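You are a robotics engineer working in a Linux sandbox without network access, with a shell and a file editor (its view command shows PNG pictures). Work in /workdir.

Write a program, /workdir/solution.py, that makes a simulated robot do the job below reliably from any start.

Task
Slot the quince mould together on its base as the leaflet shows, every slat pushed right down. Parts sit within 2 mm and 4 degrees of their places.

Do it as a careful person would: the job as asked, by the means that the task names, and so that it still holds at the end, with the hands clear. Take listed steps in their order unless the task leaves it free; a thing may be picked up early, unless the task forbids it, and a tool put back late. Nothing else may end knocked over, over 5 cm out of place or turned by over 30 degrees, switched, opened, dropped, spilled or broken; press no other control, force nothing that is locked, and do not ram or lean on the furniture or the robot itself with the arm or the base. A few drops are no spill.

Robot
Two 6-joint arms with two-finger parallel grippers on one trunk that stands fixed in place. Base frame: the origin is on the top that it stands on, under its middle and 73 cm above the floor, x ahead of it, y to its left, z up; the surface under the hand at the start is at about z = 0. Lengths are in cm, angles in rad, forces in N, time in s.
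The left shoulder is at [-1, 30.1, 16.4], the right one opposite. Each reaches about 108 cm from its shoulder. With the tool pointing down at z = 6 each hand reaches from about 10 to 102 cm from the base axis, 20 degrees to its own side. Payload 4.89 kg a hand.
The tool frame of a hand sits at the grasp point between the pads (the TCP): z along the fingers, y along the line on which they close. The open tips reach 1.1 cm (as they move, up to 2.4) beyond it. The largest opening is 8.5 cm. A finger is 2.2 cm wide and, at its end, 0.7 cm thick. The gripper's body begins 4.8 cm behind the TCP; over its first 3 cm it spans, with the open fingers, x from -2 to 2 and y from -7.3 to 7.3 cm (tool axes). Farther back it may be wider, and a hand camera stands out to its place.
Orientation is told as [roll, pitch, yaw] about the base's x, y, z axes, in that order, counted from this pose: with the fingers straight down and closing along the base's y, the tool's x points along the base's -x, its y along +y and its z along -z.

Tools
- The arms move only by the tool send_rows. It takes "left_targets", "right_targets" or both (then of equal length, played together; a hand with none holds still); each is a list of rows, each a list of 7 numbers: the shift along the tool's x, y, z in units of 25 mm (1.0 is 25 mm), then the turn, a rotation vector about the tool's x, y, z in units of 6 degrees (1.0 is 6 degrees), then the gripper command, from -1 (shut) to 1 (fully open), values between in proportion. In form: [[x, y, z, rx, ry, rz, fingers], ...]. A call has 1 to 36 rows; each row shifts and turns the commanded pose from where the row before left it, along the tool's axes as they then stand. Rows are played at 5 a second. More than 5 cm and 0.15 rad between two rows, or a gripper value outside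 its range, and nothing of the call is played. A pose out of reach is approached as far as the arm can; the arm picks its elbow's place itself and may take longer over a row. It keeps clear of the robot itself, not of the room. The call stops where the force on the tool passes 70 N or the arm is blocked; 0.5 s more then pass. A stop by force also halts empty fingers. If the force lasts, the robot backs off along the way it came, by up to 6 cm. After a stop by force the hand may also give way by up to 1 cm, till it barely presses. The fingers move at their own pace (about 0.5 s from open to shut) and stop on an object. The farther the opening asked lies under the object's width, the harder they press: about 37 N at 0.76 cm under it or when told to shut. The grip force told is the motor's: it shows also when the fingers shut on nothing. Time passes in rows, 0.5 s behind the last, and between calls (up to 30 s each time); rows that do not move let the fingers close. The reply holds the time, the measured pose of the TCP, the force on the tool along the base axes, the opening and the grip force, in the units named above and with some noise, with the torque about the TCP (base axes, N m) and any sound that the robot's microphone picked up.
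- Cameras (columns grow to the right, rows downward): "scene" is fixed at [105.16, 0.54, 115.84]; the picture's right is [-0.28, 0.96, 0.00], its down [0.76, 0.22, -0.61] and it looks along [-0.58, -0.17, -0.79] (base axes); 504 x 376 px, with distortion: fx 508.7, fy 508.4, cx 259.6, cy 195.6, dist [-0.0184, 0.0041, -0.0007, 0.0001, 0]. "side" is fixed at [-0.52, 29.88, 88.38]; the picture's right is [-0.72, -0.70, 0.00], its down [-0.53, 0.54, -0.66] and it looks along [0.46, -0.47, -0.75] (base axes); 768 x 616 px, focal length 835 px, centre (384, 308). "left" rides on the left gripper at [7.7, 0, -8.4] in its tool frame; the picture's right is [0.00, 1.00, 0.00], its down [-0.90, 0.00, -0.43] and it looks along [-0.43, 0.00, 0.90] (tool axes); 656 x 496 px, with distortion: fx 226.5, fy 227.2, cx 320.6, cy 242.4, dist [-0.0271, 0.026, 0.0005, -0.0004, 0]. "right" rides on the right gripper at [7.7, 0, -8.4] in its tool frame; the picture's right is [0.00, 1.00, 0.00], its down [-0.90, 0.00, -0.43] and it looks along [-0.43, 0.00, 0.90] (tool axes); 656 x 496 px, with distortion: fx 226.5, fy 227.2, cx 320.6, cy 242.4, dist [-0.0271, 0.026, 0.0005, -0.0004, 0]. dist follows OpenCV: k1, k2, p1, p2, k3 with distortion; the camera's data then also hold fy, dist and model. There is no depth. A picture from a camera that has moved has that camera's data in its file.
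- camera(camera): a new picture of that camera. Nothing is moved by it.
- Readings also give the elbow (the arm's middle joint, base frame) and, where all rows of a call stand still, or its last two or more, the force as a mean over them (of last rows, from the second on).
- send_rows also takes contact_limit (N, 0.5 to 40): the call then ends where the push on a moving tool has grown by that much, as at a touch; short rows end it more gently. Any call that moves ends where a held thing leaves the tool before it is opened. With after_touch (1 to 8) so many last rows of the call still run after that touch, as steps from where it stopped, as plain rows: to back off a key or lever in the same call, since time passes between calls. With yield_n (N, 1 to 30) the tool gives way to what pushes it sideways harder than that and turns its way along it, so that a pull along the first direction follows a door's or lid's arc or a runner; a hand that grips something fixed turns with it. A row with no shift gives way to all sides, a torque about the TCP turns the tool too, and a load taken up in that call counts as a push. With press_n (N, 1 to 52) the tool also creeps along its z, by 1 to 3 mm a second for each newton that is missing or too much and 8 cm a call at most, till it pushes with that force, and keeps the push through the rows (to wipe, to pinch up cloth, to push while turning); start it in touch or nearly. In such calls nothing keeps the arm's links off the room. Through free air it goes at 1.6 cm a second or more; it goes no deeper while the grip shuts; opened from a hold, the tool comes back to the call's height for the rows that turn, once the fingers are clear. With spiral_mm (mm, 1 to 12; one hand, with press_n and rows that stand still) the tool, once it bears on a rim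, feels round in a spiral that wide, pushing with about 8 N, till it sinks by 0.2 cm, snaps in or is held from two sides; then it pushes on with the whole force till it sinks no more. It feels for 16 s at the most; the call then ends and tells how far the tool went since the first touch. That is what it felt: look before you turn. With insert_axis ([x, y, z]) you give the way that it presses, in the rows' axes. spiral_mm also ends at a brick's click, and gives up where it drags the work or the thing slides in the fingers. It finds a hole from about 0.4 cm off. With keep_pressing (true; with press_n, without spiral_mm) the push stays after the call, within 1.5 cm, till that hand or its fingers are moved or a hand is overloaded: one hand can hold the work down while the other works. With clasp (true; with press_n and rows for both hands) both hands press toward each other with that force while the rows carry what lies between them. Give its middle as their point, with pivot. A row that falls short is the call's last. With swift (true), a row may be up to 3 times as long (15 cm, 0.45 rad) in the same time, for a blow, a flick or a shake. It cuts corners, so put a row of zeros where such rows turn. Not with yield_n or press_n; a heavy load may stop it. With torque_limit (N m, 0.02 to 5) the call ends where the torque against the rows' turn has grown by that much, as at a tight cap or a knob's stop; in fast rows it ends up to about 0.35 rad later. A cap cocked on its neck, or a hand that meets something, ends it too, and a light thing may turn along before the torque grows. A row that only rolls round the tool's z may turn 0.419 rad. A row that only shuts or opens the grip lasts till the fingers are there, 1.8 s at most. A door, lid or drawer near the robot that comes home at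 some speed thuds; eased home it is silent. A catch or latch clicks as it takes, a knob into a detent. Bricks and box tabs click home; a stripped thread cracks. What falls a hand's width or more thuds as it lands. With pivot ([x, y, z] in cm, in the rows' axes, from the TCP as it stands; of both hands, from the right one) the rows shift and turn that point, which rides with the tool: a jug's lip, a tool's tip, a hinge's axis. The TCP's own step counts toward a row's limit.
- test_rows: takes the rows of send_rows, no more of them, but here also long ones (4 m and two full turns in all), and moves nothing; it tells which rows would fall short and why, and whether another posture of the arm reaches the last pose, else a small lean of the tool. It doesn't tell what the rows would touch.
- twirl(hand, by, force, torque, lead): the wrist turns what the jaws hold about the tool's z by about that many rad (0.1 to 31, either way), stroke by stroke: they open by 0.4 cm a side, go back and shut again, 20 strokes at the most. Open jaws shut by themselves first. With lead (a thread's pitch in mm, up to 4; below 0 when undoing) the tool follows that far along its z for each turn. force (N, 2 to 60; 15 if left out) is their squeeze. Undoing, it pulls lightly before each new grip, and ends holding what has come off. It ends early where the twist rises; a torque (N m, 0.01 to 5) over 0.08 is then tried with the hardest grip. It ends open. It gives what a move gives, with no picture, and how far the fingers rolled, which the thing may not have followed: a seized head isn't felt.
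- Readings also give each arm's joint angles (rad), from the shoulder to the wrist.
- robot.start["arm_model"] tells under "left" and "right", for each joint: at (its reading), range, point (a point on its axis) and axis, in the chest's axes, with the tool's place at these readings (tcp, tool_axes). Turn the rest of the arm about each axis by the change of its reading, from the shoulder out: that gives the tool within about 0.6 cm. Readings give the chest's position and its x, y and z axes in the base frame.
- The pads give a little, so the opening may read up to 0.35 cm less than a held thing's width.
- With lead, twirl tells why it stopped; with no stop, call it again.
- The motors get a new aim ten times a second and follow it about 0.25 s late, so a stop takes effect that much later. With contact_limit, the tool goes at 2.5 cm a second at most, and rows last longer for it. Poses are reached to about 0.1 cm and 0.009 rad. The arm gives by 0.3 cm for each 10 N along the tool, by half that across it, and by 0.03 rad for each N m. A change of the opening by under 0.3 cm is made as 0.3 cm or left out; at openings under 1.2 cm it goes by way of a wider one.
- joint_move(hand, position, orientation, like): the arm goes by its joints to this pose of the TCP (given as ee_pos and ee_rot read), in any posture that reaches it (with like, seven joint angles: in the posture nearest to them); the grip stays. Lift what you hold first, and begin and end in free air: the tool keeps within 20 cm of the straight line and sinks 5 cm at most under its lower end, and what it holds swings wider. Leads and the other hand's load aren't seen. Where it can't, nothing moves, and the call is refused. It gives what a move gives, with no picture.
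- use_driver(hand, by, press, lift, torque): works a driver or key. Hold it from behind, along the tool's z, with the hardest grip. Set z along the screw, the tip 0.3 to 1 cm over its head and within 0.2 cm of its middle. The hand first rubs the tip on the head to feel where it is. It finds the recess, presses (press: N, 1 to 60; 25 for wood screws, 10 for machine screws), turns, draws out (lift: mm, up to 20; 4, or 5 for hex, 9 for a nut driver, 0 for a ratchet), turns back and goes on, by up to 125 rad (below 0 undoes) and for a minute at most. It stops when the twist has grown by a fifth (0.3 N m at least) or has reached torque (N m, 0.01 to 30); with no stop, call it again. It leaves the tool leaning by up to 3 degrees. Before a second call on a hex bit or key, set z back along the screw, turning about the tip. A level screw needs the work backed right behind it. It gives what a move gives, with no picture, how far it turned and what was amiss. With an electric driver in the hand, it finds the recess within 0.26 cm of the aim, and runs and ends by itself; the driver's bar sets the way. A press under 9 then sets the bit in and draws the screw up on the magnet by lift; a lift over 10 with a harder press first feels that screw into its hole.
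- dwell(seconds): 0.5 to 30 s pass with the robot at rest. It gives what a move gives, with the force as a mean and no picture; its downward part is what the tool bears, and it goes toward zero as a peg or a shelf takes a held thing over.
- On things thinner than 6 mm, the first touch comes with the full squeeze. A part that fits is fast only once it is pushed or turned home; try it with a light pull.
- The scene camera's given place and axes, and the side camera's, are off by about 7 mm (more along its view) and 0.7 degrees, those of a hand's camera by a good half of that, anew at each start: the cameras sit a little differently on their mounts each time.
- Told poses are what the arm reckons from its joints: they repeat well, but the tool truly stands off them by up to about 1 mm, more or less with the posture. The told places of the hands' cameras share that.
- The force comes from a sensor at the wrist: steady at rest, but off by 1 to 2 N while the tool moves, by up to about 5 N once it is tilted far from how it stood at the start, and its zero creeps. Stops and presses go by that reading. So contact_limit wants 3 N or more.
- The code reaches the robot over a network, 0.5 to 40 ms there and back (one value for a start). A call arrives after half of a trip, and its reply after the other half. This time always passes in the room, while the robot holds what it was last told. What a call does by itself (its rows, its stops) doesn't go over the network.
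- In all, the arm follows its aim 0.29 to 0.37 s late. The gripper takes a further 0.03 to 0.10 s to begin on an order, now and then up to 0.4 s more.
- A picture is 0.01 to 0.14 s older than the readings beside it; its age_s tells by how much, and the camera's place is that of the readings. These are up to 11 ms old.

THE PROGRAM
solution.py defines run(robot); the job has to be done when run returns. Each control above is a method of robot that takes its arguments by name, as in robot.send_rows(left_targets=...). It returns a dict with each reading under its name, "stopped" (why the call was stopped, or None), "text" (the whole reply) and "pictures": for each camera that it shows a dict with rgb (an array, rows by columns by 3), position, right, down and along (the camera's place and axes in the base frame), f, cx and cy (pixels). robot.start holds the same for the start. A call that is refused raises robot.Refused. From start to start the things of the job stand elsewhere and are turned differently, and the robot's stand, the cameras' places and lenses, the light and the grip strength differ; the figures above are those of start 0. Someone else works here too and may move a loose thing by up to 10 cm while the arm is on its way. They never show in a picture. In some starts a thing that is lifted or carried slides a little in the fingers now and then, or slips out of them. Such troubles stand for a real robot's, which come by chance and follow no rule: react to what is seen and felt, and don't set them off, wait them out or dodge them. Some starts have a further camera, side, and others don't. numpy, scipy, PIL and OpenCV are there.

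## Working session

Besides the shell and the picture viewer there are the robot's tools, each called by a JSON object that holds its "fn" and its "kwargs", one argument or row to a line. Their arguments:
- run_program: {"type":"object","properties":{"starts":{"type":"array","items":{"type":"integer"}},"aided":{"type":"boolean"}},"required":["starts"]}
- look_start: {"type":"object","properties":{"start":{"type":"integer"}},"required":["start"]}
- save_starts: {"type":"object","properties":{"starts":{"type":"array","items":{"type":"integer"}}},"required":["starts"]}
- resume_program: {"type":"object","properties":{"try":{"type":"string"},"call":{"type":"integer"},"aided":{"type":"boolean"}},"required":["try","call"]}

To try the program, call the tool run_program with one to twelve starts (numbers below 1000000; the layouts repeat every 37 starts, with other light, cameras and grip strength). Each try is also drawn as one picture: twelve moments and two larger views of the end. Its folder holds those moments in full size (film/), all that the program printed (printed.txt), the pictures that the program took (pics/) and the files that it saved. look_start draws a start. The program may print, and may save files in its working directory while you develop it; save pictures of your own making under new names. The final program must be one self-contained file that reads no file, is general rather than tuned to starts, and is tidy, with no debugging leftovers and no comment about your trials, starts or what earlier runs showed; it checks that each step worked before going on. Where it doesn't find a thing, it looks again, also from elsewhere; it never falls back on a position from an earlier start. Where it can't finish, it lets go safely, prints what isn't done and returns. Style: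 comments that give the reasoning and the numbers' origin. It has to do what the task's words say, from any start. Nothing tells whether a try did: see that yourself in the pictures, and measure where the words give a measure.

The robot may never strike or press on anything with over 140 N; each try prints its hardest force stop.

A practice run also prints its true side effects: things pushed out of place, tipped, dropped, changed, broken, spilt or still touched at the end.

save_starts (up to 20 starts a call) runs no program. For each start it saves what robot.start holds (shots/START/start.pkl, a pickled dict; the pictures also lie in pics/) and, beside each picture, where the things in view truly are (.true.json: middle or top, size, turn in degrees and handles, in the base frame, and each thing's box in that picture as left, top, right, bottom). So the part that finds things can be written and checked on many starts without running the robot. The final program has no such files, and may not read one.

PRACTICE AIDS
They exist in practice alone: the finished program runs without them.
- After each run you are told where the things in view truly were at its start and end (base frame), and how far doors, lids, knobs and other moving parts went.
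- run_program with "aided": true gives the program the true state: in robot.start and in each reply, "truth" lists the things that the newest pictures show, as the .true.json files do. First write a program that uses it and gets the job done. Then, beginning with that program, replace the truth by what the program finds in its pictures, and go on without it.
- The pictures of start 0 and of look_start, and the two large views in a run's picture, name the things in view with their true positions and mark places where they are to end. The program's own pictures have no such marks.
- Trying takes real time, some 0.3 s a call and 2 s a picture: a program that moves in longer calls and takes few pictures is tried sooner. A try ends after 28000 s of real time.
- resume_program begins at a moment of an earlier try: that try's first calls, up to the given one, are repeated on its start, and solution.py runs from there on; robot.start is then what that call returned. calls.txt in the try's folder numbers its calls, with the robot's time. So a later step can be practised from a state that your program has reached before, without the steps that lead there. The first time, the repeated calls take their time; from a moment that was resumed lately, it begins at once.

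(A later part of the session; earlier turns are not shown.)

```bash
cd /workdir && cat src/e_task.py
```

```text
# ------------------------------------------------------------------ the job
class Job:
    def __init__(self, robot):
        self.left, self.right = self.arms = Arm(robot, "left"), Arm(robot, "right")
        self.scene = Scene()
        self.base = self.scene.base
        self.inspected = True  # nothing has happened to the mould since it was last looked over
        self.setbacks = 0
        self.chance = np.random.default_rng(0)

    def other(self, arm):
        return self.right if arm is self.left else self.left

    def free_arms(self, y):
        """The arms that hold nothing, the one on this side first."""
        return [arm for arm in self.arms[::1 if y > -10 else -1] if arm.held is None]

    def obstacles(self, without=None):
        table = box((-50, 150), (-100, 100), (-10, 0))
        return self.scene.boxes(without) + [table, self.left.foot, self.right.foot]

    def look(self, arm, free=True):
        """A picture in which the held part, wherever it has slid, is known to hide things."""
        view = arm.look(free)
        part = arm.held
        if part is not None:
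            part.grasp, score = grasp_in(view, part)
            log(" grasp", view.no, fmt(part.grasp), round(score, 2), "w", arm.read("grip_width"))  # DBG
            view.boxes.append(part.box(view.hand @ part.grasp))
        return view

    # -------------------------------------------------------------- finding the boards
    def survey(self, arm, board):
        """Look for the board from high up, from several places."""
        x, y = (30, 0) if board is self.base else (30, 22 * arm.sign)
        if board.pose is not None:
            x, y = board.pose[:2, 3]
        for dx, dy, yaw in ((0, 0, 0), (-5, 10, 0.5), (-5, -10, -0.5), (4, 20, 0), (4, -20, 0), (-9, 0, 0)):
            goal = at(np.clip(x, 28, 34) + dx, y + dy * arm.sign, SURVEY_Z, yaw * arm.sign)
            if arm.reaches(arm.route(goal, SURVEY_Z)):
                arm.travel(goal, SURVEY_Z)
                if self.scene.spot([self.look(arm)], board, search=True) is not None:
                    return
        raise Setback(f"the {board.name} was not found")

    def calibrate(self, arm):
        """Find how the hand's camera truly sits, from four views of the base that have to agree."""
        self.other(arm).park()
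        self.survey(arm, self.base)
        seen = []
        for yaw, dy in ((-1.3, 0), (0, 5), (0, -5), (1.3, 0)):
            arm.travel(at(*self.base.pose[:2, 3], CARRY_Z, yaw) @ at(3, dy))
            view = arm.look()
            T = self.scene.spot([view], self.base, search=True)
            if T is None:
                raise Setback("the base was lost from sight")
            T = fit([view], self.scene.board_model(self.base), T, [1, 1, 1, 0.1, 0.1, 0.1], (1.5, 1.5)).pose
            seen.append((view, inv(view.camera) @ T))

        def miss(x):
            # Each term over what it may be off: 0.2 mm and 1.5 mrad a view, 4 mm and 10 mrad the mount.
            to_base = inv(self.base.pose @ at(*x[6:]))
            each = [twist(to_base @ view.told @ pose(x[:3], x[3:6]) @ T) / np.repeat([0.02, 0.0015], 3) for view, T in seen]
            return np.r_[np.concatenate(each), x[:3] / 0.4, x[3:6] / 0.01, x[8] / 0.02]

        found = least_squares(miss, np.zeros(10), x_scale="jac")
        log("calib", arm.side, found.x, np.abs(found.fun).max())  # DBG
        if np.abs(found.fun).max() > 5:
            raise Setback("the views of the base disagree")
        arm.eye_error = pose(found.x[:3], found.x[3:6])
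        self.base.pose = levelled(self.base.pose @ at(*found.x[6:]), BASE_TOP)
        self.scene.spot_leaflet([view for view, _ in seen])

    # -------------------------------------------------------------- taking a part from its holder
    def choose_hold(self, part):
        """An arm and a grasp that reach the part. Close to an arm's foot, the hand has to lean outward."""
        T = facing(part.holder.pose @ part.slot)
        for arm in self.free_arms(part.holder.pose[1, 3]):
            self.other(arm).park()
            for lean in (0, 0.15, 0.3):
                grasp = pitched(-lean) @ part.hold
                goal = T @ inv(grasp)
                if arm.reaches(arm.route(goal, CARRY_Z)):
                    return arm, grasp
        raise Setback(f"no arm reaches the {part.name}")

    def take(self, part):
        holder = part.holder
        arm, grasp = self.choose_hold(part)

        def goal():
            return facing(holder.pose @ part.slot) @ inv(grasp)

        aimed = goal()
        arm.travel(at(z=5) @ aimed, opening=part.thickness + 2.0)
        if self.scene.spot([arm.look()], holder) is None:
            self.survey(arm, holder)
        if norm(goal()[:3, 3] - aimed[:3, 3]) > 1 or abs(arm.aim[2, 3] - aimed[2, 3] - 5) > 1:
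            raise Setback(f"the {holder.name} has moved")
        arm.go(at(z=3.5) @ goal())
        arm.go(goal(), step=0.25, contact_limit=6)
        view = arm.look()
        T = facing(holder.pose @ part.slot)
        found = self.scene.stands_at([view], part, T)
        log(" part", view.no, fmt(inv(T) @ found.pose), round(found.share, 2), found.count)  # DBG
        if found.share < 0.3:
            part.lose(T)
            raise Setback(f"the {part.name} is not in its slot")
        # Closing stands the part upright in the middle of the fingers.
        grasp = at(y=-(inv(view.hand) @ T)[1, 3]) @ inv(view.hand) @ T
        self.close_on(arm, part, Hold(grasp, part.thickness, 0, True, 0))
        self.look(arm, free=False)
        arm.go(at(z=1.6) @ arm.aim, step=0.4)

    def close_on(self, arm, part, hold):
        """The pads give a little, so the opening may read up to 0.35 less than the width between them."""
        before = arm.opening
        if not -0.35 < arm.set_fingers(0) - hold.width < 0.25:
            log("  missed", arm.read("grip_width"), hold.width)  # DBG
            arm.set_fingers(before)
            if part.where != "hand":
                part.lose(arm.aim)
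            raise Setback(f"the fingers missed the {part.name}")
        arm.held, part.where = part, "hand"
        part.grasp, part.width, part.ready = hold.grasp, hold.width, hold.ready

    # -------------------------------------------------------------- setting a part in
    def line_up(self, arm, part, offset, point, tolerance):
        """Bring the held part to offset from its seat, and this point of it to within tolerance.

        Each picture shows both the part and the base, so the camera's own error drops out. The arm
        lands at random within 0.5 mm of its aim, so it backs off and lands anew till it is close enough.
        """
        for yaw in (0, np.pi):
            seat = facing(self.base.pose @ part.place, yaw)
            if arm.reaches(arm.route(seat @ inv(part.grasp), CARRY_Z)):
                break
        else:
            raise Setback(f"the {arm.side} arm does not reach the place of the {part.name}")

        def wanted():
            return facing(self.base.pose @ part.place, yaw_of(seat)) @ offset

        def approach(goal):
            arm.travel(at(z=max(3, CARRY_Z - goal[2, 3])) @ goal)

        approach(wanted() @ inv(part.grasp))
        for _ in range(14):
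            view = self.look(arm)
            seen = self.scene.spot([view], self.base)
            if seen is None:
                self.survey(arm, self.base)
                raise Setback("the base has moved")
            target = at(z=np.clip(seen[2, 3] - BASE_TOP, -0.1, 0.1)) @ wanted()
            goal = target @ inv(part.grasp)
            error = apply(inv(target) @ view.hand @ part.grasp, point) - point
            turn = twist(inv(goal) @ view.hand)[3:]
            log(" err", error, turn)  # DBG
            if np.abs(turn).max() < 0.007:
                if (np.abs(error) < tolerance).all():
                    return
                goal[:3, :3] = arm.aim[:3, :3]
                goal[:3, 3] = view.hand[:3, 3] - target[:3, :3] @ error
            if norm(error[:2]) > 1.5:
                approach(goal)
            else:
                arm.go(at(0.4, 0.4, 0.8) @ goal, goal, rest=1)
        raise Setback(f"the {part.name} could not be lined up")

    def height_over_seat(self, arm, part):
        return (arm.measured() @ part.grasp)[2, 3] - BASE_TOP - MOULD_HEIGHT

    def set_rail(self, arm, part):
        """A groove has 1.2 mm of play and no lead-in. So the rail's near corner goes in first, slides
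        to the groove's end, and the rest follows like a blade of scissors, guided by the groove's sides."""
        slope, inset = 0.045, 0.3
        corner = pose((-part.length / 2, 0, -part.height))
        hover = corner @ pose((inset, 0, GROOVE_DEPTH + 0.4), (0, -slope, 0)) @ inv(corner)
        self.line_up(arm, part, hover, corner[:3, 3], (0.1, 0.025, 0.1))
        free = arm.force()
        along = (arm.aim @ part.grasp)[:3, 0] * (1, 1, 0)

        def bears(limit):
            load = arm.force() - free
            log("  load", load, round(load @ along, 1))  # DBG
            return load[2] > limit

        # A rail's end gives 1 mm for each 1.4 N, so one that lies on the rim shows 3 N or more.
        arm.go(at(z=-0.8) @ arm.aim, step=0.2)
        if bears(1.8):
            raise Setback(f"the {part.name} met the groove's rim")
        for shift in (inset + 0.12, 0.15, 0.15, 0.15):
            arm.go(pose(-shift * along) @ arm.aim, step=0.2)
            load = arm.force() - free
            log("  slid", load, round(load @ along, 1))  # DBG
            if load @ along > 1.2:
                break
        pivot = part.grasp @ corner
        arm.go(at(z=-0.05) @ arm.aim @ pivot @ pitched(slope) @ inv(pivot), step=0.12)
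        if bears(2.5):
            raise Setback(f"the far end of the {part.name} met the groove's rim")
        arm.move(pose(0.06 * along - (0, 0, 0.7)) @ arm.aim, step=0.15, contact_limit=7)
        log("  down", round(self.height_over_seat(arm, part), 2))  # DBG
        if self.height_over_seat(arm, part) > GROOVE_DEPTH / 2:
            raise Setback(f"the {part.name} did not go down")
        self.scene.shift_rail(part, -PLAY * np.sign(along @ self.base.pose[:3, 0]))

    def set_slat(self, arm, part):
        """The notches' bevels take up 2 mm. Past them, a slat that binds is let go and pushed home after."""
        self.line_up(arm, part, at(z=part.height + 0.9), np.array([0, 0, -part.height]), (0.08, 0.06, 0.2))
        arm.move(at(z=-part.height - 1.3) @ arm.aim, step=0.3, contact_limit=9)
        log("  down", round(self.height_over_seat(arm, part), 2))  # DBG
        if self.height_over_seat(arm, part) > MOULD_HEIGHT - NOTCH_DEPTH - BEVEL / 2:
            self.inspected = False
            raise Setback(f"the {part.name} did not enter the notches")

    def let_go(self, arm, part):
        arm.held, part.where, part.seen = None, "base", None
        arm.set_fingers(part.thickness + 1.2)
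        arm.go(at(z=BASE_TOP + MOULD_HEIGHT + TIP + 2.5 - arm.aim[2, 3]) @ arm.aim, step=1.5, rest=1)

    def push_home(self, arm, part):
        """Press a slat's middle with the shut fingertips. True if it is then flush with the rails."""
        top = facing(self.base.pose @ part.place, yaw_of(arm.aim)) @ at(z=TIP)
        arm.travel(at(z=2.5) @ top, 0, opening=0)
        for force in (12, 30):
            arm.move(at(z=-0.2 - force / 33) @ top, step=0.1, contact_limit=force)
            proud = arm.measured()[2, 3] - top[2, 3]
            log("  pushed", force, round(proud, 2), arm.read("wrist_force"))  # DBG
            if proud < 0.2:
                break
        arm.go(at(z=2.5) @ top, step=1.5, rest=1)
        return -0.15 < proud < 0.25

    def off_seat(self, part, T):
        """How far the top of the part at T is from its place where it crosses others: along, across and up."""
        seat = facing(self.base.pose @ part.place, yaw_of(T))
        ends = np.array([[-1, 0, 0], [1, 0, 0]]) * (9.3 if part.is_rail else 5.6)
        return np.abs(apply(inv(seat) @ T, ends) - ends).max(0)

    def seated(self, views, part):
        """Whether the pictures show the part upright in its place, both ends down."""
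        found = self.scene.stands_at(views, part, self.base.pose @ part.place)
        log("SEATED?", part.name, [v.no for v in views], self.off_seat(part, found.pose), round(found.share, 2), found.count)  # DBG
        return found.share > 0.4 and (self.off_seat(part, found.pose) < SEAT_TOLERANCE).all()

    def set_in(self, arm, part):
        self.other(arm).park()
        (self.set_rail if part.is_rail else self.set_slat)(arm, part)
        self.let_go(arm, part)
        view = arm.look()
        self.scene.spot([view], self.base)
        if not (self.seated([view], part) if part.is_rail else self.push_home(arm, part)):
            part.lose(self.base.pose @ part.place)
            raise Setback(f"the {part.name} is not in its place")

    # -------------------------------------------------------------- after a fall
    def views_round(self, centre):
        """A free arm, and its pictures of a spot from six sides, with the fingers opened out of the way."""
        for arm in self.free_arms(centre[1]):
            self.other(arm).park()
            views = []
            for dx, dy, yaw in ((-7, -10, 0), (6, -5, 1.4), (-3, -3, 0.7), (-3, 3, -0.7), (6, 5, -1.4), (-7, 10, 0)):
                for back in (0, 5, -5):
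                    goal = at(centre[0] + dx - back, centre[1] + dy, SEARCH_Z, yaw) @ at(-MOUNT[0, 3])
                    free = clearance(goal[None], whole_hand(MAX_OPENING), self.obstacles()) > 1
                    if free and arm.reaches(arm.route(goal, SEARCH_Z)):
                        arm.travel(goal, SEARCH_Z, opening=MAX_OPENING)
                        views.append(arm.look())
                        break
            if len(views) >= 4:
                return arm, views
        return None, []

    def find(self, part):
        """Look for a loose part where it was lost, then round the boards and farther out."""
        centres = [part.near] + [board.pose[:2, 3] + (dx, 0) for dx in (0, -12) for board in (part.holder, self.base)]
        centres += [board.pose[:2, 3] + (0, 16 * np.sign(board.pose[1, 3])) for board in self.scene.boards[1:]]
        best, best_score, part.seen = None, 0.02, None
        for _ in range(len(centres) + 2):
            if not centres:
                break
            centre = centres.pop(0)
            arm, views = self.views_round(centre)
            if not views:
                continue
            state(self, part, views)  # DBG
            self.scene.review(views)
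            guesses = [T @ at(z=z) for T in (self.base.pose @ part.place, part.holder.pose @ part.slot) for z in (0, 0.5)]
            T, score = Search(self.scene, views, part).best(guesses)
            log("FOUND", part.name, [v.no for v in views], fmt(T @ at(z=-part.height / 2)), round(score, 3))  # DBG
            if score > best_score:
                best, best_score = T, score
                if norm(T[:2, 3] - centre) > 11:
                    centres.insert(0, T[:2, 3])
                    continue
            if best_score > 0.045:
                break
        if best is None:
            raise Trouble(f"the {part.name} was not found")
        part.seen, part.near = best, best[:2, 3]
        return best

    def by_cost(self, options, cost):
        """The cheapest first. A little chance in the order keeps a failed way from being tried for ever."""
        return sorted(options, key=lambda option: cost(option) + self.chance.uniform(0, 0.1 * self.setbacks))

    def pick_up(self, part, T):
        """Take the part as it lies, if there is room for the fingers."""
        def cost(option):
            # A hand on the part's edges reaches the meeting unturned if the top edge points to the other arm.
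            arm, hold, Q, _ = option
            hand = Q @ inv(hold.grasp)
            return hold.cost + 0.7 * (hold.roll == arm.sign) + 0.15 * abs(yaw_of(hand)) - 0.005 * arm.sign * hand[1, 3]

        arms = self.free_arms(0)
        options = [(arm, *way) for way in free_holds(part, T, self.obstacles(without=part)) for arm in arms
                   if way[0].ready or len(arms) == 2]
        for arm, hold, Q, opening in self.by_cost(options, cost)[:20]:
            self.other(arm).park()
            goal = Q @ inv(hold.grasp)
            if arm.reaches(arm.route(goal @ at(z=4), SEARCH_Z) + [goal]):
                log("PICK", arm.side, "roll", hold.roll, fmt(inv(hold.grasp)), "at", fmt(goal), opening, round(cost((arm, hold, Q, 0)), 2))  # DBG
                arm.travel(goal @ at(z=4), SEARCH_Z, opening=opening)
                arm.look()
                arm.go(goal @ at(z=3), goal, step=0.2, contact_limit=6)
                self.close_on(arm, part, hold)
                arm.go(goal @ at(z=3), step=0.4)
                return True
        return False

    def drag(self, part, T):
        """Slide the part clear of its neighbours. The pads grip wood better than wood does."""
        for _, hand, shift in self.by_cost(drags(part, T, self.obstacles(without=part)), lambda way: way[0])[:10]:
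            for arm in self.free_arms(hand[1, 3]):
                self.other(arm).park()
                if arm.reaches(arm.route(hand, SEARCH_Z) + [pose(shift) @ hand]):
                    log("DRAG", arm.side, fmt(hand), shift)  # DBG
                    arm.travel(at(z=2) @ hand, SEARCH_Z, opening=0)
                    arm.look()
                    arm.move(at(z=0.4) @ hand, step=0.2, contact_limit=4)
                    if arm.bear_down(4, 2.5):
                        log("  pressing", arm.force(), fmt(arm.aim))  # DBG
                        arm.move(pose(shift) @ arm.aim, step=0.4, contact_limit=12)
                        log("  dragged", arm.force(), fmt(arm.aim))  # DBG
                    arm.go(at(z=5) @ arm.aim, step=1)
                    part.lose(pose(shift) @ T)
                    return
        raise Trouble(f"the {part.name} lies where no hand can get at it")

    def retrieve(self, part):
        T = self.find(part)
        off = self.off_seat(part, T)
        if T[2, 2] > 0.99 and (off < SEAT_TOLERANCE).all():
            part.where = "base"
            return
        self.inspected = False
        locked = part.is_rail and any(slat.where == "base" for slat in self.scene.slats)
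        if locked or (not part.is_rail and (off < (0.25, 0.25, 1.5)).all()):
            arm = self.free_arms(T[1, 3])[0]
            self.other(arm).park()
            if self.push_home(arm, part):
                part.where = "base"
                return
        if locked:
            raise Trouble(f"the {part.name} does not go down")
        if not self.pick_up(part, T):
            self.drag(part, T)

    def hand_over(self, giver, part):
        taker = self.other(giver)
        taker.park()
        for _, T, hold, Q in self.by_cost(meetings(part, giver.sign), lambda way: way[0])[:20]:
            # The part is turned only once it is high above the base, clear of the leaflet.
            offer, goal = T @ inv(part.grasp), Q @ inv(hold.grasp)
            above = pose(offer[:3, 3] - giver.aim[:3, 3]) @ giver.aim
            way = giver.route(above, SEARCH_Z) + [offer]
            if not giver.reaches(way):
                continue
            giver.go(*way, rest=1)
            if not taker.reaches(taker.route(goal @ at(z=9), 0) + [goal]):
                continue
            log("MEET", giver.side, fmt(offer), "taker roll", hold.roll, fmt(inv(hold.grasp)), fmt(goal))  # DBG
            taker.travel(goal @ at(z=9), 0, opening=hold.width + 3)
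            giver.look()
            giver.go(offer)
            taker.look()
            taker.go(goal, step=0.3, contact_limit=6)
            self.close_on(taker, part, hold)
            log("  both", giver.force(), taker.force())  # DBG
            giver.held = None
            giver.set_fingers(giver.read("grip_width") + 2)
            giver.go(giver.aim @ at(z=9), step=1.5)
            giver.park()
            return
        raise Trouble(f"the {part.name} could not be passed to the other hand")

    def inspect(self):
        """Look the mould over, since what falls on it may knock a rail aslant."""
        placed = [part for part, _ in self.scene.standing_on(self.base)]
        if placed:
            arm, views = self.views_round(self.base.pose[:2, 3])
            if not views or self.scene.spot(views, self.base, search=True) is None:
                raise Setback("the base was lost from sight")
            for part in [part for part in placed if not self.seated(views, part)]:
                part.lose(self.base.pose @ part.place)
        self.inspected = True

    # -------------------------------------------------------------- the whole job
    def step(self):
        """Do the next thing that is due. False once all is done."""
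        todo = [part for part in self.scene.parts if part.where != "base"]
        loose = [part for part in todo if part.where == "loose"]
        holding = {arm.held: arm for arm in self.arms if arm.held is not None}
        for arm, holder in ((self.right, self.scene.boards[2]), (self.left, self.scene.boards[1])):
            if arm.eye_error is None:
                self.calibrate(arm)
            if holder.pose is None:
                self.survey(arm, holder)
        if any(not part.ready for part in holding):
            part, arm = holding.popitem()
            self.hand_over(arm, part)
        elif loose:
            self.retrieve(loose[-1])
        elif not self.inspected and len(holding) < 2:
            self.inspect()
        elif not todo:
            for arm in self.arms:
                arm.park()
            return False
        elif todo[0] in holding:
            self.set_in(holding[todo[0]], todo[0])
            self.inspected &= len(todo) > 1
        else:
            self.take(todo[0])
        return True

    def back_out(self):
        """Draw the hands back along their fingers, an empty one first in case it is round a held part."""
        for arm in sorted(self.arms, key=lambda arm: arm.held is not None):
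            if not arm.parked:
                with suppress(Setback):
                    arm.move(arm.aim @ at(z=6), step=1)

    def put_down(self, arm):
        """Set a held part back in its holder or where it was found, let go of it and draw back."""
        part = arm.held
        self.other(arm).park()
        if part is not None:
            goal = (facing(part.holder.pose @ part.slot) if part.ready else part.seen) @ inv(part.grasp)
            arm.travel(at(z=3) @ goal)
            arm.move(goal, step=0.3, contact_limit=4)
            arm.held = None
            arm.set_fingers(part.width + 1.5)
            arm.move(arm.aim @ at(z=6), step=1)
        arm.park()

    def run(self):
        for arm in self.arms:
            arm.rise(38, opening=0)
            arm.travel(arm.rest, 38)
        for _ in range(80):
            try:
                if not self.step():
                    return
            except Setback as setback:
                log("SETBACK", repr(setback))  # DBG
                self.setbacks += 1
                self.back_out()
                if self.setbacks > 20:
                    raise Trouble(setback) from setback
        raise Trouble("too many tries")


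def run(robot):
    job = Job(robot)
    try:
        job.run()
    except (Trouble, Setback) as trouble:
        for arm in job.arms:
            with suppress(Setback):
                job.put_down(arm)
        missing = [part.name for part in job.scene.parts if part.where != "base"]
        print(f"Not done ({trouble}). Not in place: {', '.join(missing) or 'unknown'}.")
    finally:  # DBG
        dump()  # DBG
```

```bash
cd /workdir && cat src/c_find.py src/d_arm.py src/z_debug.py
```

```text
# ------------------------------------------------------------------ finding a part that has fallen
SHARP, WIDE = 0.8, 1.5


class Search:
    """Finds a part in any pose, from several views.

    Straight edges that the known things don't explain are placed in space from pairs of views. The part
    is laid along each such line, rolled round it and slid along it, and the best poses are refined.
    """

    def __init__(self, scene, views, part):
        self.views, self.part, self.boards = views, part, scene.boards
        self.boxes = scene.boxes(without=part)
        self.edges, self.normals = part.outline()
        self.worth = [self.weigh(view, scene.edges(view, without=part)) for view in views]
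        self.depth = [self.sight(view) for view in views]

    @staticmethod
    def weigh(view, known_edges):
        """What an edge of the part is worth at each pixel, for two blurs and 8 directions.

        That is 0.7 on a sharp edge, -0.3 on plain wood, -1 away from wood and 0 on a known thing's edge.
        """
        k, pixel, _ = view.cells(known_edges[:, :3], known_edges[:, 3:6])
        known = np.zeros((8, *view.rgb.shape[:2]), np.uint8)
        for dk in (-1, 0, 1):
            known[(k + dk) % 8, pixel[:, 1], pixel[:, 0]] = 1
        new = np.array([cv2.dilate(m, np.ones((3, 3))) == 0 for m in known])
        wood = cv2.dilate(view.redness(), np.ones((7, 7))) > WOOD
        return {blur: np.where(wood, new * (view.edge_maps(blur) - 0.3), -1) for blur in (SHARP, WIDE)}

    def sight(self, view):
        """How far each pixel sees before it meets the hand or a known thing."""
        v, u = np.indices(view.rgb.shape[:2])
        pixels = np.stack([u, v], -1)[::2, ::2]
        rays = view.rays(pixels.reshape(-1, 2) + 0.5)
        depth = np.minimum(free_path(view.eye, rays, self.boxes, 0), free_path(view.eye, rays, view.boxes, 0.3))
        return depth.reshape(pixels.shape[:2])[v // 2, u // 2] + 0.4

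    def evidence(self, points, along, blur):
        """The worth of edges at these points in each view. One seen end on, or hidden, tells nothing."""
        found = []
        for view, worth, depth in zip(self.views, self.worth, self.depth):
            k, pixel, inside = view.cells(points, along)
            u, v = pixel[..., 0], pixel[..., 1]
            distance = norm(points - view.eye, axis=-1)
            broadside = 1 - (np.sum((points - view.eye) * along, -1) / distance) ** 2
            found.append(worth[blur][k, v, u] * broadside * (inside & (distance < depth[v, u])))
        return np.array(found)

    def lines(self, count):
        """The end points of the likeliest new straight edges in space."""
        rays = []
        for view, worth in zip(self.views, self.worth):
            grey = (70 * np.log1p(view.rgb[..., 1] / 8)).astype(np.uint8)
            ends = cv2.createLineSegmentDetector(cv2.LSD_REFINE_STD, 0.8, 0.6, 1.0).detect(grey)[0].reshape(-1, 2, 2)
            ends = np.clip(ends, 0, np.array(grey.shape[::-1]) - 1)
            d = ends[:, 1] - ends[:, 0]
            u, v = np.linspace(ends[:, 0], ends[:, 1], 12).round().astype(int).transpose(2, 0, 1)
            ends = ends[(norm(d, axis=1) > 18) & (worth[SHARP][direction(d), v, u].mean(0) > 0)]
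            rays.append(view.rays(ends.reshape(-1, 2)).reshape(-1, 2, 3))
        lines = []
        for (a, own), (b, others) in permutations(zip(self.views, rays), 2):
            planes = np.cross(others[:, 0], others[:, 1])
            depth = (planes @ (b.eye - a.eye))[:, None, None] / (np.einsum("mk,nek->mne", planes, own) + 1e-9)
            ends = (a.eye + depth[..., None] * own).reshape(-1, 2, 3)
            length = norm(ends[:, 1] - ends[:, 0], axis=1)
            lines.append(ends[(np.abs(ends[..., 2] - 6.3) < 6.5).all(1) & (length > 2.5) & (length < self.part.length + 1)])
        lines = np.vstack(lines)
        span = lines[:, 1] - lines[:, 0]
        length = norm(span, axis=1)
        score = self.evidence(np.linspace(lines[:, 0], lines[:, 1], 12), span / length[:, None], SHARP).mean((0, 1))
        score *= np.sqrt(length)
        best = []
        while len(best) < count and score.max(initial=0) > 0:
            k = score.argmax()
            best.append(lines[k])
            near = norm(np.cross(lines - lines[k, 0], span[k] / length[k]), axis=2) < 0.25
            score[near.all(1)] = 0
        return best

    def scores(self, poses, blur, chosen=slice(None)):
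        """The mean evidence for the part's edges. Those across it count double, since grain runs lengthwise."""
        edges, normals = self.edges[chosen], self.normals[chosen]
        points = apply_all(poses, edges[:, :3])
        found = self.evidence(points, apply_all(poses, edges[:, 3:6], False), blur)
        for view, seen in zip(self.views, found):
            eyes = apply_all(inv(poses), view.eye[None])[:, 0]
            seen *= (np.einsum("nk,msk->nms", eyes, normals) > np.einsum("mk,msk->ms", edges[:, :3], normals)).any(2)
        weight = np.where(np.abs(edges[:, 3]) > 0.5, 1, 2)
        # No part lies below the table's or a board's top, but for an upright one in a groove.
        ground = np.max([board.top * (np.abs(apply(inv(board.pose), points)[..., :2]) < np.subtract(board.half, 0.3)).all(2)
                         for board in self.boards], 0)
        sunk = (ground - points[..., 2]).max(1) - np.where(np.abs(poses[:, 2, 2]) > 0.9, 1.2, 0.4)
        return found.mean(0) @ weight / weight.sum() - 0.1 * np.maximum(sunk, 0)

    def along_line(self, line):
        """Likely poses in which one of the part's four long edges lies on the line."""
        part, length = self.part, norm(line[1] - line[0])
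        frame = pose(line.mean(0), Rotation.align_vectors([line[1] - line[0]], [(1, 0, 0)])[0].as_rotvec())
        rolls = np.array([rolled(a) for a in np.arange(0, 2 * np.pi, 0.07)])
        poses = np.vstack([frame @ rolls @ at(0, s * part.thickness / 2, z) for s in (-1, 1) for z in (0, part.height)])
        beside = (np.abs(self.edges[:, 3]) > 0.5) & (np.abs(self.edges[:, 0]) < length / 2)
        rough = self.scores(poses, SHARP, np.flatnonzero(beside)[::3 if length > 8 else 1])
        room = (part.length - length + 3) / 2
        slides = np.array([at(s) for s in np.arange(-room, room, 0.3)])
        found = []
        for _ in range(round(2 * length)):
            k = rough.argmax()
            rough[max(k - 1, 0):k + 2] = -2
            slid = poses[k] @ slides
            found.append(slid[self.scores(slid, WIDE, slice(0, None, 3)).argmax()])
        return found

    def model(self, view, T):
        eye = apply(inv(T), view.eye)
        edges = self.edges[(np.einsum("mk,msk->ms", eye - self.edges[:, :3], self.normals) > 0).any(1)]
        return edges[view.sees(apply(T, edges[:, :3]), self.boxes, margin=0)]

    def best(self, guesses):
        """The part's likeliest pose and its score."""
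        poses = np.array([*guesses, *(T for line in self.lines(100) for T in self.along_line(line))])
        rough = self.scores(poses, WIDE)
        tops = apply_all(poses, np.array([(0, 0, 0), (0, 0, -self.part.height)]))
        starts = list(guesses)
        for _ in range(20):
            starts.append(poses[rough.argmax()])
            rough[(norm(tops - tops[rough.argmax()], axis=2) < 0.3).all(1)] = -2
        poses = np.array([fit(self.views, self.model, T, [0.5, 0.5, 0.5, 0.2, 0.1, 0.1], (4, 2.5, 1.5)).pose for T in starts])
        scores = self.scores(poses, SHARP)
        self.all = poses, scores  # DBG
        return poses[scores.argmax()], scores.max()


# ------------------------------------------------------------------ ways to take up a loose part
Hold = namedtuple("Hold", "grasp width roll ready cost")


def holds(part):
    """All grasps to choose from: by the faces from either long edge, and by the long edges from either face.

    The pads sit between the notches. The cost grows for a shallow or slanting grip, and by about
    1 for each time that the part must change hands before it can be set in.
    """
    usual = -part.hold[0, 3]
    places = (0, -6.2, 6.2, -7.3, 7.3) if part.is_rail else (2.6, -2.6, 3.6, -3.6)
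    found = []
    for x, roll, pitch in product(places, (0, 1, -1, 2), (0, 0.3, -0.3, 0.7, -0.7)):
        if roll % 2:
            width, across = part.height, part.thickness
            depths = across + np.array([1.3, 0.6, 0.1, -0.05, -0.2])
        else:
            width, across = part.thickness, part.height
            depths = part.hold[2, 3] + TIP - np.array([0, 0.7, 1.4])
        ready = roll == 0 and abs(x) == usual and abs(pitch) < 0.5
        if x * pitch < 0 and not ready:
            continue  # It would lean into the other hand's way.
        if ready:
            cost = 0.4 * (x != usual)
        else:
            cost = 1 if roll % 2 and x != 0 else 2.5
            cost += 0.4 * (not part.is_rail and x > 0) + 0.03 * abs(x)
        for depth in depths:
            hand = at(x, 0, -part.height / 2) @ rolled(roll * np.pi / 2) @ at(z=across / 2 - depth)
            hand = hand @ pitched(pitch) @ at(z=tip_reach(width))
            found.append(Hold(inv(hand), width, roll, ready, cost + 1.5 * abs(pitch) + 0.4 * (depths[0] - depth)))
    return found


def free_holds(part, T, obstacles):
    """The grasps of the part at T that come from within 50 degrees of above and touch nothing else.

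    Each comes with the part's pose as it counts it (its two ends are alike) and the opening to come in with.
    """
    found = []
    for Q, roll in product((T, T @ at(yaw=np.pi)), (0, 1, -1, 2)):
        options = [hold for hold in holds(part) if hold.roll == roll and (Q @ inv(hold.grasp))[2, 2] > 0.64]
        if not options:
            continue
        hands, width = np.array([Q @ inv(hold.grasp) for hold in options]), options[0].width
        free = clearance(hands, whole_hand(width), obstacles) > 0
        for margin in (0.9, 0.35):
            hand = whole_hand(width + 2 * margin)
            fits = free & np.all([clearance(hands @ at(z=back), hand, obstacles + [part.box(T)]) > 0 for back in (0, 4)], 0)
            found += [(hold._replace(cost=hold.cost + 3 * (1 - H[2, 2]) + 0.9 - margin), Q, width + 2 * margin)
                      for hold, H, ok in zip(options, hands, fits) if ok]
            free &= ~fits
    return found


def drags(part, T, obstacles):
    """Ways to slide the part at T into the open with the shut fingertips: cost, the hand's pose on it, shift."""
    middle, half = part.box(T)
    up = np.argmax(np.abs(middle[2, :3]))
    top = middle[:3, 3] + middle[:3, up] * half[up] * np.sign(middle[2, up])
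    found = []
    for heading, distance in product(yaw_of(T) + np.arange(4) * np.pi / 2, (2.5, 5, 7, 9.5)):
        shift = distance * np.array([np.cos(heading), np.sin(heading), 0])
        way = np.array([pose(k * shift) for k in np.linspace(0, 1, 6)])
        # It touches things already, so what counts is that it goes no deeper into any of them.
        gaps = [np.minimum(clearance(way, [(middle, half)], [thing]), 0) for thing in obstacles]
        if any(gap.min() < gap[0] - 0.2 for gap in gaps):
            continue
        cost = min([hold.cost for hold, _, _ in free_holds(part, way[-1] @ T, obstacles)], default=6) + 0.15 * distance
        for yaw in wrap(yaw_of(T) + np.array([0, np.pi / 2]), np.pi):
            hand = at(*top, yaw) @ at(z=TIP)
            if (clearance(way @ at(z=0.3) @ hand, whole_hand(0), obstacles) > 0.1).all():
                found.append((cost + 0.1 * abs(yaw), hand, shift))
    return found


def meetings(part, giver_sign):
    """Ways to pass the held part on: cost, its pose, and the taker's grasp with the part's pose as that counts it.

    The hands meet in a V, each leaning to its own arm's side, one on the part's faces and one on its edges.
    """
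    found = []
    for hold, ends, swing in product(holds(part), (np.eye(4), at(yaw=np.pi)), (0, 0.3, -0.3)):
        giver, taker = inv(part.grasp), ends @ inv(hold.grasp)
        if hold.width == part.width or abs(taker[0, 2]) > 0.5:
            continue
        up, left = giver[:3, 2] + taker[:3, 2], giver_sign * (giver[:3, 2] - taker[:3, 2])
        T = np.eye(4)
        T[:3, :3] = [axis / norm(axis) for axis in (np.cross(left, up), left, up)]
        T = at(*MEETING, swing) @ T @ at(z=part.height / 2)
        turned = sum(abs(yaw_of(T @ hand)) for hand in (giver, taker))
        found.append((hold.cost + 0.2 * turned, T, hold, T @ ends))
    hand = carried(inv(part.grasp), whole_hand(part.width + 2))
    takers = np.array([inv(T) @ Q @ inv(hold.grasp) for _, T, hold, Q in found])
    free = clearance(takers, whole_hand(found[0][2].width + 3), hand) > 0.5
    return [way for way, ok in zip(found, free) if ok]


# ------------------------------------------------------------------ the arms
class Arm:
    """One arm. Rows add to the commanded pose, so that pose is tracked here as aim."""

    def __init__(self, robot, side):
        self.robot, self.side = robot, side
        self.sign = 1 if side == "left" else -1
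        self.reply = robot.start
        self.opening = MAX_OPENING
        self.bias = np.zeros(3)
        self.eye_error = None
        self.aim = self.measured()
        self.held = None
        x, y = robot.start["arm_model"][side]["point"][0][:2]
        self.foot = box((x - 8, x + 8), (y - 8, y + 8), (0, 24))
        # Stretched out sideways, the upper arm stands upright and out of the other hand's way.
        # The way there leads round the leaflet, through the gate.
        self.rest = at(52, 52 * self.sign, SURVEY_Z)
        self.gate = at(32, 46 * self.sign, SURVEY_Z)

    @property
    def parked(self):
        return norm(self.aim[:3, 3] - self.rest[:3, 3]) < 2

    def read(self, name):
        return np.array(self.reply[f"{self.side}_{name}"], float)

    def measured(self):
        T = np.eye(4)
        T[:3, :3] = Rotation.from_euler("xyz", self.read("ee_rot")).as_matrix()
        T[:3, 3] = self.read("ee_pos") + self.bias
        return T

    def rows(self, goals, step, turn):
        rows = []
        for start, goal in zip([self.aim, *goals], goals):
            shift, spin = goal[:3, 3] - start[:3, 3], twist(inv(start) @ goal)[3:]
            n = max(1, int(np.ceil(max(norm(shift) / step, norm(spin) / turn))))
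            for k in range(n):
                R = start[:3, :3] @ Rotation.from_rotvec(spin * k / n).as_matrix()
                rows.append([*FLIP @ R.T @ shift / n / 2.5, *FLIP @ spin / n / np.radians(6)])
        return rows

    def targets(self, rows):
        return {f"{self.side}_targets": [[*map(float, row), 2 * self.opening / MAX_OPENING - 1] for row in rows]}

    def reaches(self, goals):
        try:
            text = self.robot.test_rows(**self.targets(self.rows(goals, 10, 0.4)))["text"]
        except self.robot.Refused:
            return False
        if "short" in text: log("  no reach", self.side, fmt(goals[-1]), text[text.find("(row"):][:70])  # DBG
        return "short" not in text

    def move(self, *goals, opening=None, step=4.0, turn=0.13, rest=0, **limits):
        """Go through the goals in straight lines, then stand for rest rows. False if it didn't get there."""
        if opening is not None:
            self.opening = min(opening, MAX_OPENING)
        rows = self.rows(goals, step, turn) + [np.zeros(6)] * rest
        self.aim = goals[-1].copy() if goals else self.aim
        for k in range(0, len(rows), 36):
            self.reply = self.robot.send_rows(**self.targets(rows[k:k + 36]), **limits)
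            note(self)  # DBG
            if self.reply["stopped"] or "out of reach" in self.reply["text"]:
                self.aim = self.measured()
                self.check_hold()
                return False
        self.check_hold()
        return True

    def check_hold(self):
        """Shut fingers read zero; on the thinnest part they read 0.6."""
        if self.held is not None and self.read("grip_width") < 0.25:
            part, self.held = self.held, None
            part.lose(self.aim)
            raise Setback(f"the {part.name} slipped out of the fingers")

    def go(self, *goals, **how):
        if not self.move(*goals, **how):
            raise Setback(f"the {self.side} arm was held up")

    def rise(self, z, **how):
        if self.aim[2, 3] < z:
            self.move(at(z=z - self.aim[2, 3]) @ self.aim, **how)

    def route(self, goal, z):
        """Up to height z, across, and down to the goal. The wrist can't turn through the far side."""
        def over(T):
            return at(z=max(0.0, z - T[2, 3])) @ T

        start = self.gate if self.parked else over(self.aim)
        stops = [start, over(goal), goal]
        if abs(yaw_of(goal) - yaw_of(start)) > 3:
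            stops.insert(1, at(*(start[:3, 3] + stops[1][:3, 3]) / 2, (yaw_of(goal) + yaw_of(start)) / 2))
        return [T for T, before in zip(stops, [self.aim, *stops]) if T is goal or not np.allclose(T, before)]

    def travel(self, goal, z=CARRY_Z, **how):
        self.go(*self.route(goal, z), rest=1, **how)

    def park(self):
        if not self.parked:
            self.go(*self.route(self.gate, CARRY_Z + 6), self.rest)

    def set_fingers(self, opening):
        self.move(opening=opening, rest=3)
        return float(self.read("grip_width"))

    def force(self):
        """The force on the hand as a mean at rest, where it is good to 0.5 N."""
        self.move(rest=3)
        return self.read("wrist_force")

    def bear_down(self, force, depth):
        """Sink in steps of 1.5 mm, each worth 5 N at most, till the hand pushes that hard. False if it never does."""
        free = self.force()[2]
        for _ in range(int(depth / 0.15)):
            self.go(at(z=-0.15) @ self.aim, rest=3)
            if self.read("wrist_force")[2] - free > force:
                return True
        return False

    def look(self, free=True):
        """A picture from the hand's camera. Its told pose is finer than the tool's, so it trims the aim."""
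        reply = self.robot.camera(camera=self.side)
        truth(self, reply)  # DBG
        view = View(reply["pictures"][self.side], self.eye_error, float(self.read("grip_width")))
        view.no = shot(self, reply["pictures"][self.side])  # DBG
        self.bias += 0.5 * (view.hand[:3, 3] - self.measured()[:3, 3])
        if free:
            error = twist(inv(self.aim) @ view.hand)
            error -= 0.75 * np.clip(error, -SCATTER, SCATTER)
            self.aim = self.aim @ pose(error[:3], error[3:])
        return view

import pickle, random
np.set_printoptions(precision=3, suppress=True, linewidth=200)
SHOTS = []
LOG = []
STATES = []
def log(*a): LOG.append(" ".join(str(x) for x in a))
def fmt(T):
    return "(%.2f %.2f %.2f | %.1f %.1f %.1f)" % (*T[:3, 3], *np.degrees(Rotation.from_matrix(T[:3, :3]).as_euler("xyz")))
def shot(arm, picture):
    p = {k: v for k, v in picture.items() if k != "rgb"}
    p["png"] = cv2.imencode(".png", picture["rgb"])[1]
    SHOTS.append((arm.side, p, arm.eye_error, float(arm.read("grip_width")), arm.reply["clock"]))
    return len(SHOTS) - 1
def state(job, part, views):
    sc = job.scene
    STATES.append(dict(boards=[b.pose for b in sc.boards], where=[p.where for p in sc.parts], seen=[p.seen for p in sc.parts], shot=views[0].no, n=len(views), part=sc.parts.index(part)))
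def dump():
    pickle.dump(SHOTS, open("shots.pkl", "wb")); pickle.dump(STATES, open("states.pkl", "wb")); open("log.txt", "w").write("\n".join(LOG) + "\n")
def note(arm):
    for k, v in arm.reply.items():
        if k not in ("truth", "pictures", "text", "stopped", "clock") and not k.startswith(("left_", "right_", "chest", "stopped", "head")) and "joints allow" not in k:
            log("NOTE", arm.reply["clock"], k[:60], str(v)[:110])
    if arm.reply["stopped"] and "as was asked" not in arm.reply["stopped"]: log("STOP", arm.reply["clock"], arm.reply["stopped"][:110])
def truth(arm, reply):
    if "truth" in reply:
        t = reply["truth"]; t = t["things"] if isinstance(t, dict) else t
        log("T", len(SHOTS), arm.reply["clock"], "hand", fmt(arm.measured()), [(q["name"], q["centre"], q.get("yaw"), q.get("tilt")) for q in t if "spinner" not in q["name"]])

# practice only: MOVES(rng) gives the numbers of the steps before which a board seems to have moved (my belief is shifted)
MOVES = None
_step = Job.step
def step(self):
    if MOVES is not None:
        if not hasattr(self, "n"):
            self.n = 0; self.rng = random.Random(str(self.left.robot.start["left_ee_pos"]) + SEED); self.plan = MOVES(self.rng)
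        if self.n in self.plan and self.left.eye_error is not None:
            todo = [p for p in self.scene.parts if p.where != "base"]
            board = self.base if not todo or todo[0].where == "hand" else todo[0].holder
            a, d = self.rng.uniform(0, 7), self.rng.uniform(1, 10)
            board.pose = at(d * np.cos(a), d * np.sin(a)) @ board.pose @ at(yaw=self.rng.uniform(-0.3, 0.3))
            log("DELIBERATE MOVE", board.name, round(d, 1), round(a, 1))
        self.n += 1
    return _step(self)
Job.step = step

# deliberate drops, for practice only: DROPS(rng) gives the numbers of the carries on which the fingers open
DROPS = None
_run = run
def run(robot):
    if DROPS is None: return _run(robot)
    rng = random.Random(str(robot.start["left_ee_pos"]) + str(robot.start["right_ee_pos"]) + SEED)
    plan = DROPS(rng); count = [0]; armed = [False]
    real = robot.send_rows
    class R:
        def __getattr__(self, k): return getattr(robot, k)
        def send_rows(self, **kw):
            key = [k for k in kw if k.endswith("_targets")][0]; rows = kw[key]
            if not armed[0]: return real(**kw)
            armed[0] = False
            n = min(rng.randint(4, 11), len(rows) + 1)
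            log("DELIBERATE DROP at row", n, "of", len(rows))
            if n > len(rows): rows = rows + [[0] * 6 + [-1]] * 3; n += 2
            real(**{key: rows[:n - 1] + [r[:6] + [-0.55] for r in (rows + [[0] * 7] * 3)[n - 1:n + 2]]})
            r = dict(real(**{key: [[0] * 6 + [-1]] * 2})); r["stopped"] = "deliberate"
            return r
    travel = Arm.travel
    def hooked(self, goal, z=CARRY_Z, **how):
        import sys
        if self.held is not None and sys._getframe(1).f_code.co_name == "approach" and self.held not in carried:
            carried.append(self.held)
            armed[0] = len(carried) - 1 in plan
        return travel(self, goal, z, **how)
    carried = []
    Arm.travel = hooked
    _run(R())
```

```bash
cd /workdir && cat tmp/g3.py; echo -----; cat tmp/g1.py; echo -----; cat dbg.py; echo ----; cat res.py; cat build.py; ls
```

```text
"""replay grasp_in over all logged carries; print where it differs from the log"""
import os; os.environ['OMP_NUM_THREADS']=os.environ['OPENBLAS_NUM_THREADS']='1'
import sys,re,time,glob; sys.path.insert(0,'/workdir'); import dbg,numpy as np
from devsol import *
from multiprocessing import Pool
def parse(l):
    v=[float(x) for x in re.search(r'\((.*?)\)',l)[1].replace('|','').split()]
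    T=np.eye(4); T[:3,3]=v[:3]; T[:3,:3]=Rotation.from_euler('xyz',v[3:],degrees=True).as_matrix(); return T
def one(run):
    S=dbg.shots(run); L=open(f'/workdir/runs/{run}/log.txt').read().split('\n'); sc=Scene(); out=[]; part=None; n=0; t0=time.time(); tr={}
    for l in L:
        if l.startswith('T '): tr[int(l.split()[1])]=l
        if l.startswith((' part','PICK','MEET')): part=None
        if not l.startswith(' grasp'): continue
        k=int(l.split()[1]); G=parse(l); w=float(l.split()[-1]); old=float(l.split()[-3])
        if w>2 or w<0.3: continue
        if part is None:
            part=Scene().parts[{(0,0):0,(0,1):1,(1,0):3,(1,1):5}[int(abs(G[0,3])>1.5),int(w>0.8)]]; part.grasp=G; c=0
        c+=1
        if c>8: continue
        before=part.grasp; part.grasp,s=grasp_in(S[k],part); n+=1
        d=twist(inv(G)@part.grasp); ch=twist(inv(before)@part.grasp)
        if norm(ch[:3])>0.15 or abs(ch[4])>0.02 or s<0.45 or (c==2 and norm(d[:3])>0.15):
            t=''
            if k in tr:
                H=S[k].hand; th=eval(tr[k][tr[k].index('[('):]); cen=apply(H@part.grasp,(0,0,-part.height/2))
                q=min(th,key=lambda q:norm(np.array(q[1])-cen)); t='truth-est %s tilt %s est %.1f'%((H[:3,:3].T@(q[1]-cen)).round(1),q[3],np.degrees(np.arccos((H@part.grasp)[2,2])))
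            out.append('%s %d %s new %.2f %s | old %.2f %s %s'%(run,k,part.name[-9:],s,fmt(part.grasp),old,'same' if norm(d[:3])<0.1 else fmt(G),t))
    return out,n,time.time()-t0
runs=sorted(os.path.basename(d) for p in sys.argv[1:] for d in glob.glob(f'/workdir/runs/{p}*'))
R=Pool().map(one,runs,1)
for o,n,t in R:
    for l in o: print(l)
print(sum(r[1] for r in R),'looks',sum(r[2] for r in R)/sum(r[1] for r in R),'s each')
-----
import sys; sys.path.insert(0,'/workdir'); import dbg,numpy as np,cv2
from devsol import *
ims=[]
def G(x,y,z,p): return at(x,y,z)@pitched(np.radians(p))
for run,k,pi,gs in (('014_start6',36,3,[G(-2.7,.04,.52,0)]),('014_start6',37,3,[G(-2.86,.04,.13,-4.7),G(-2.95,.06,-.22,-4.1)]),('014_start6',53,3,[G(-3,.07,-.93,-9.8),G(-2.86,.11,-1.44,-4.4)]),
   ('024_start43',46,3,[G(-2.66,.05,-.25,-3.5),G(-2.59,.05,-.42,-.8)]),('024_start47',38,3,[G(-2.64,0,-.05,-8.6),G(-2.85,.03,-.76,-9.3)]),('024_start40',127,5,[G(-2.83,.02,-.03,-6.4),G(-2.74,.03,-.23,-3)]),('014_start5',65,5,[G(2.1,.04,-.65,-8.9)])):
    v=dbg.shots(run)[k]; p=Scene().parts[pi]
    im=cv2.resize((255*(v.rgb/255)**0.6).astype(np.uint8),None,fx=2.4,fy=2.4,interpolation=cv2.INTER_CUBIC)
    for g,c,s in zip(gs,((255,0,0),(0,255,255)),(-1,1)):
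        T=v.hand@g
        for x in (-7.5,7.5):
            uv=(v.project(apply(T,[(x,s*0.6,0),(x,s*1.6,0)]))+.5)*2.4-.5
            cv2.line(im,tuple(uv[0].round().astype(int)),tuple(uv[1].round().astype(int)),c,1)
    ims.append(im[:1150,680:880])
dbg.sheet('/workdir/tmp/a.png',ims,7,1)
-----
import sys, pickle, numpy as np, cv2
sys.path.insert(0,'/workdir/src')
np.set_printoptions(precision=3,suppress=True,linewidth=200)
def overlay(view,edges,boxes=(),sc=2,margin=0.1,im=None,col=(255,0,0)):
    if im is None: im=cv2.resize(view.rgb.astype(np.uint8),None,fx=sc,fy=sc,interpolation=cv2.INTER_CUBIC)
    uv=view.project(edges[:,:3]); s=view.sees(edges[:,:3],boxes,margin)
    for p,k in zip(uv,s):
        cv2.circle(im,(int(round((p[0]+.5)*sc-.5)),int(round((p[1]+.5)*sc-.5))),1 if sc>1 else 0,col if k else (0,0,255),-1)
    return im
def save(fn,im): cv2.imwrite(fn,np.ascontiguousarray(im[...,::-1]))
sys.path.insert(0,'/workdir/tmp')
def shots(run):
    import devsol
    out=[]
    for side,p,E,w,t in pickle.load(open(f'/workdir/runs/{run}/shots.pkl','rb')):
        p=dict(p); p['rgb']=cv2.imdecode(p.pop('png'),1); v=devsol.View(p,E,w); v.side=side; v.t=t; v.no=len(out); v.pic=p; v.E=E; v.w=w; out.append(v)
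    return out
def sheet(fn,ims,cols=2,sc=1):
    ims=[np.asarray(i).astype(np.uint8) for i in ims]
    while len(ims)%cols: ims.append(ims[0]*0)
    M=np.vstack([np.hstack(ims[k:k+cols]) for k in range(0,len(ims),cols)])
    save(fn,cv2.resize(M,None,fx=sc,fy=sc,interpolation=cv2.INTER_AREA if sc<1 else cv2.INTER_CUBIC))
if __name__=='__main__':
    ims=[]
    for a in sys.argv[3:]:
        r,k=a.split(':'); S=shots(r); ims+=[S[int(i)].rgb for i in k.split(',')]
    sheet('/workdir/tmp/a.png',ims,int(sys.argv[1]),float(sys.argv[2]))
----
"""python3 res.py RUN [grep]: the story of each try of a run"""
import sys,glob,re,ast
pat=sys.argv[2] if len(sys.argv)>2 else 'DELIB|SETBACK|FOUND|PICK|DRAG|MEET|STOP|missed|pressing|dragged|both'
for d in sorted(glob.glob(f'/workdir/runs/{sys.argv[1]}*'),key=lambda d:int(d.split('start')[-1])):
    try: L=open(d+'/log.txt').read().split('\n')
    except Exception: print(d,'no log'); continue
    print('==',d.split('/')[-1],open(d+'/printed.txt').read().strip()[-300:])
    for l in L:
        if re.search(pat,l) and not l.startswith('T '): print('  ',l[:170])
import sys,glob,re
final=len(sys.argv)>1 and sys.argv[1]=='final'
s=''.join(open(f).read() for f in sorted(glob.glob('/workdir/src/[a-z]_*.py')) if not(final and 'z_debug' in f))
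if final: s=''.join(l for l in s.splitlines(True) if not l.rstrip().endswith('# DBG'))
else: open('/workdir/tmp/devsol.py','w').write(s)
if len(sys.argv)>1 and sys.argv[1]=='drop': s+='\nDROPS = lambda rng: %s\nSEED = %r\n'%(sys.argv[2],sys.argv[3] if len(sys.argv)>3 else '')
if len(sys.argv)>1 and sys.argv[1]=='move': s+='\nMOVES = lambda rng: %s\nSEED = %r\n'%(sys.argv[2],sys.argv[3] if len(sys.argv)>3 else '')
compile(s,'solution.py','exec'); open('/workdir/solution.py','w').write(s)
build.py
dbg.py
lib0.py
mont.py
pics
res.py
runs
shots
solution.py
src
start0
tmp
vis0.py
```

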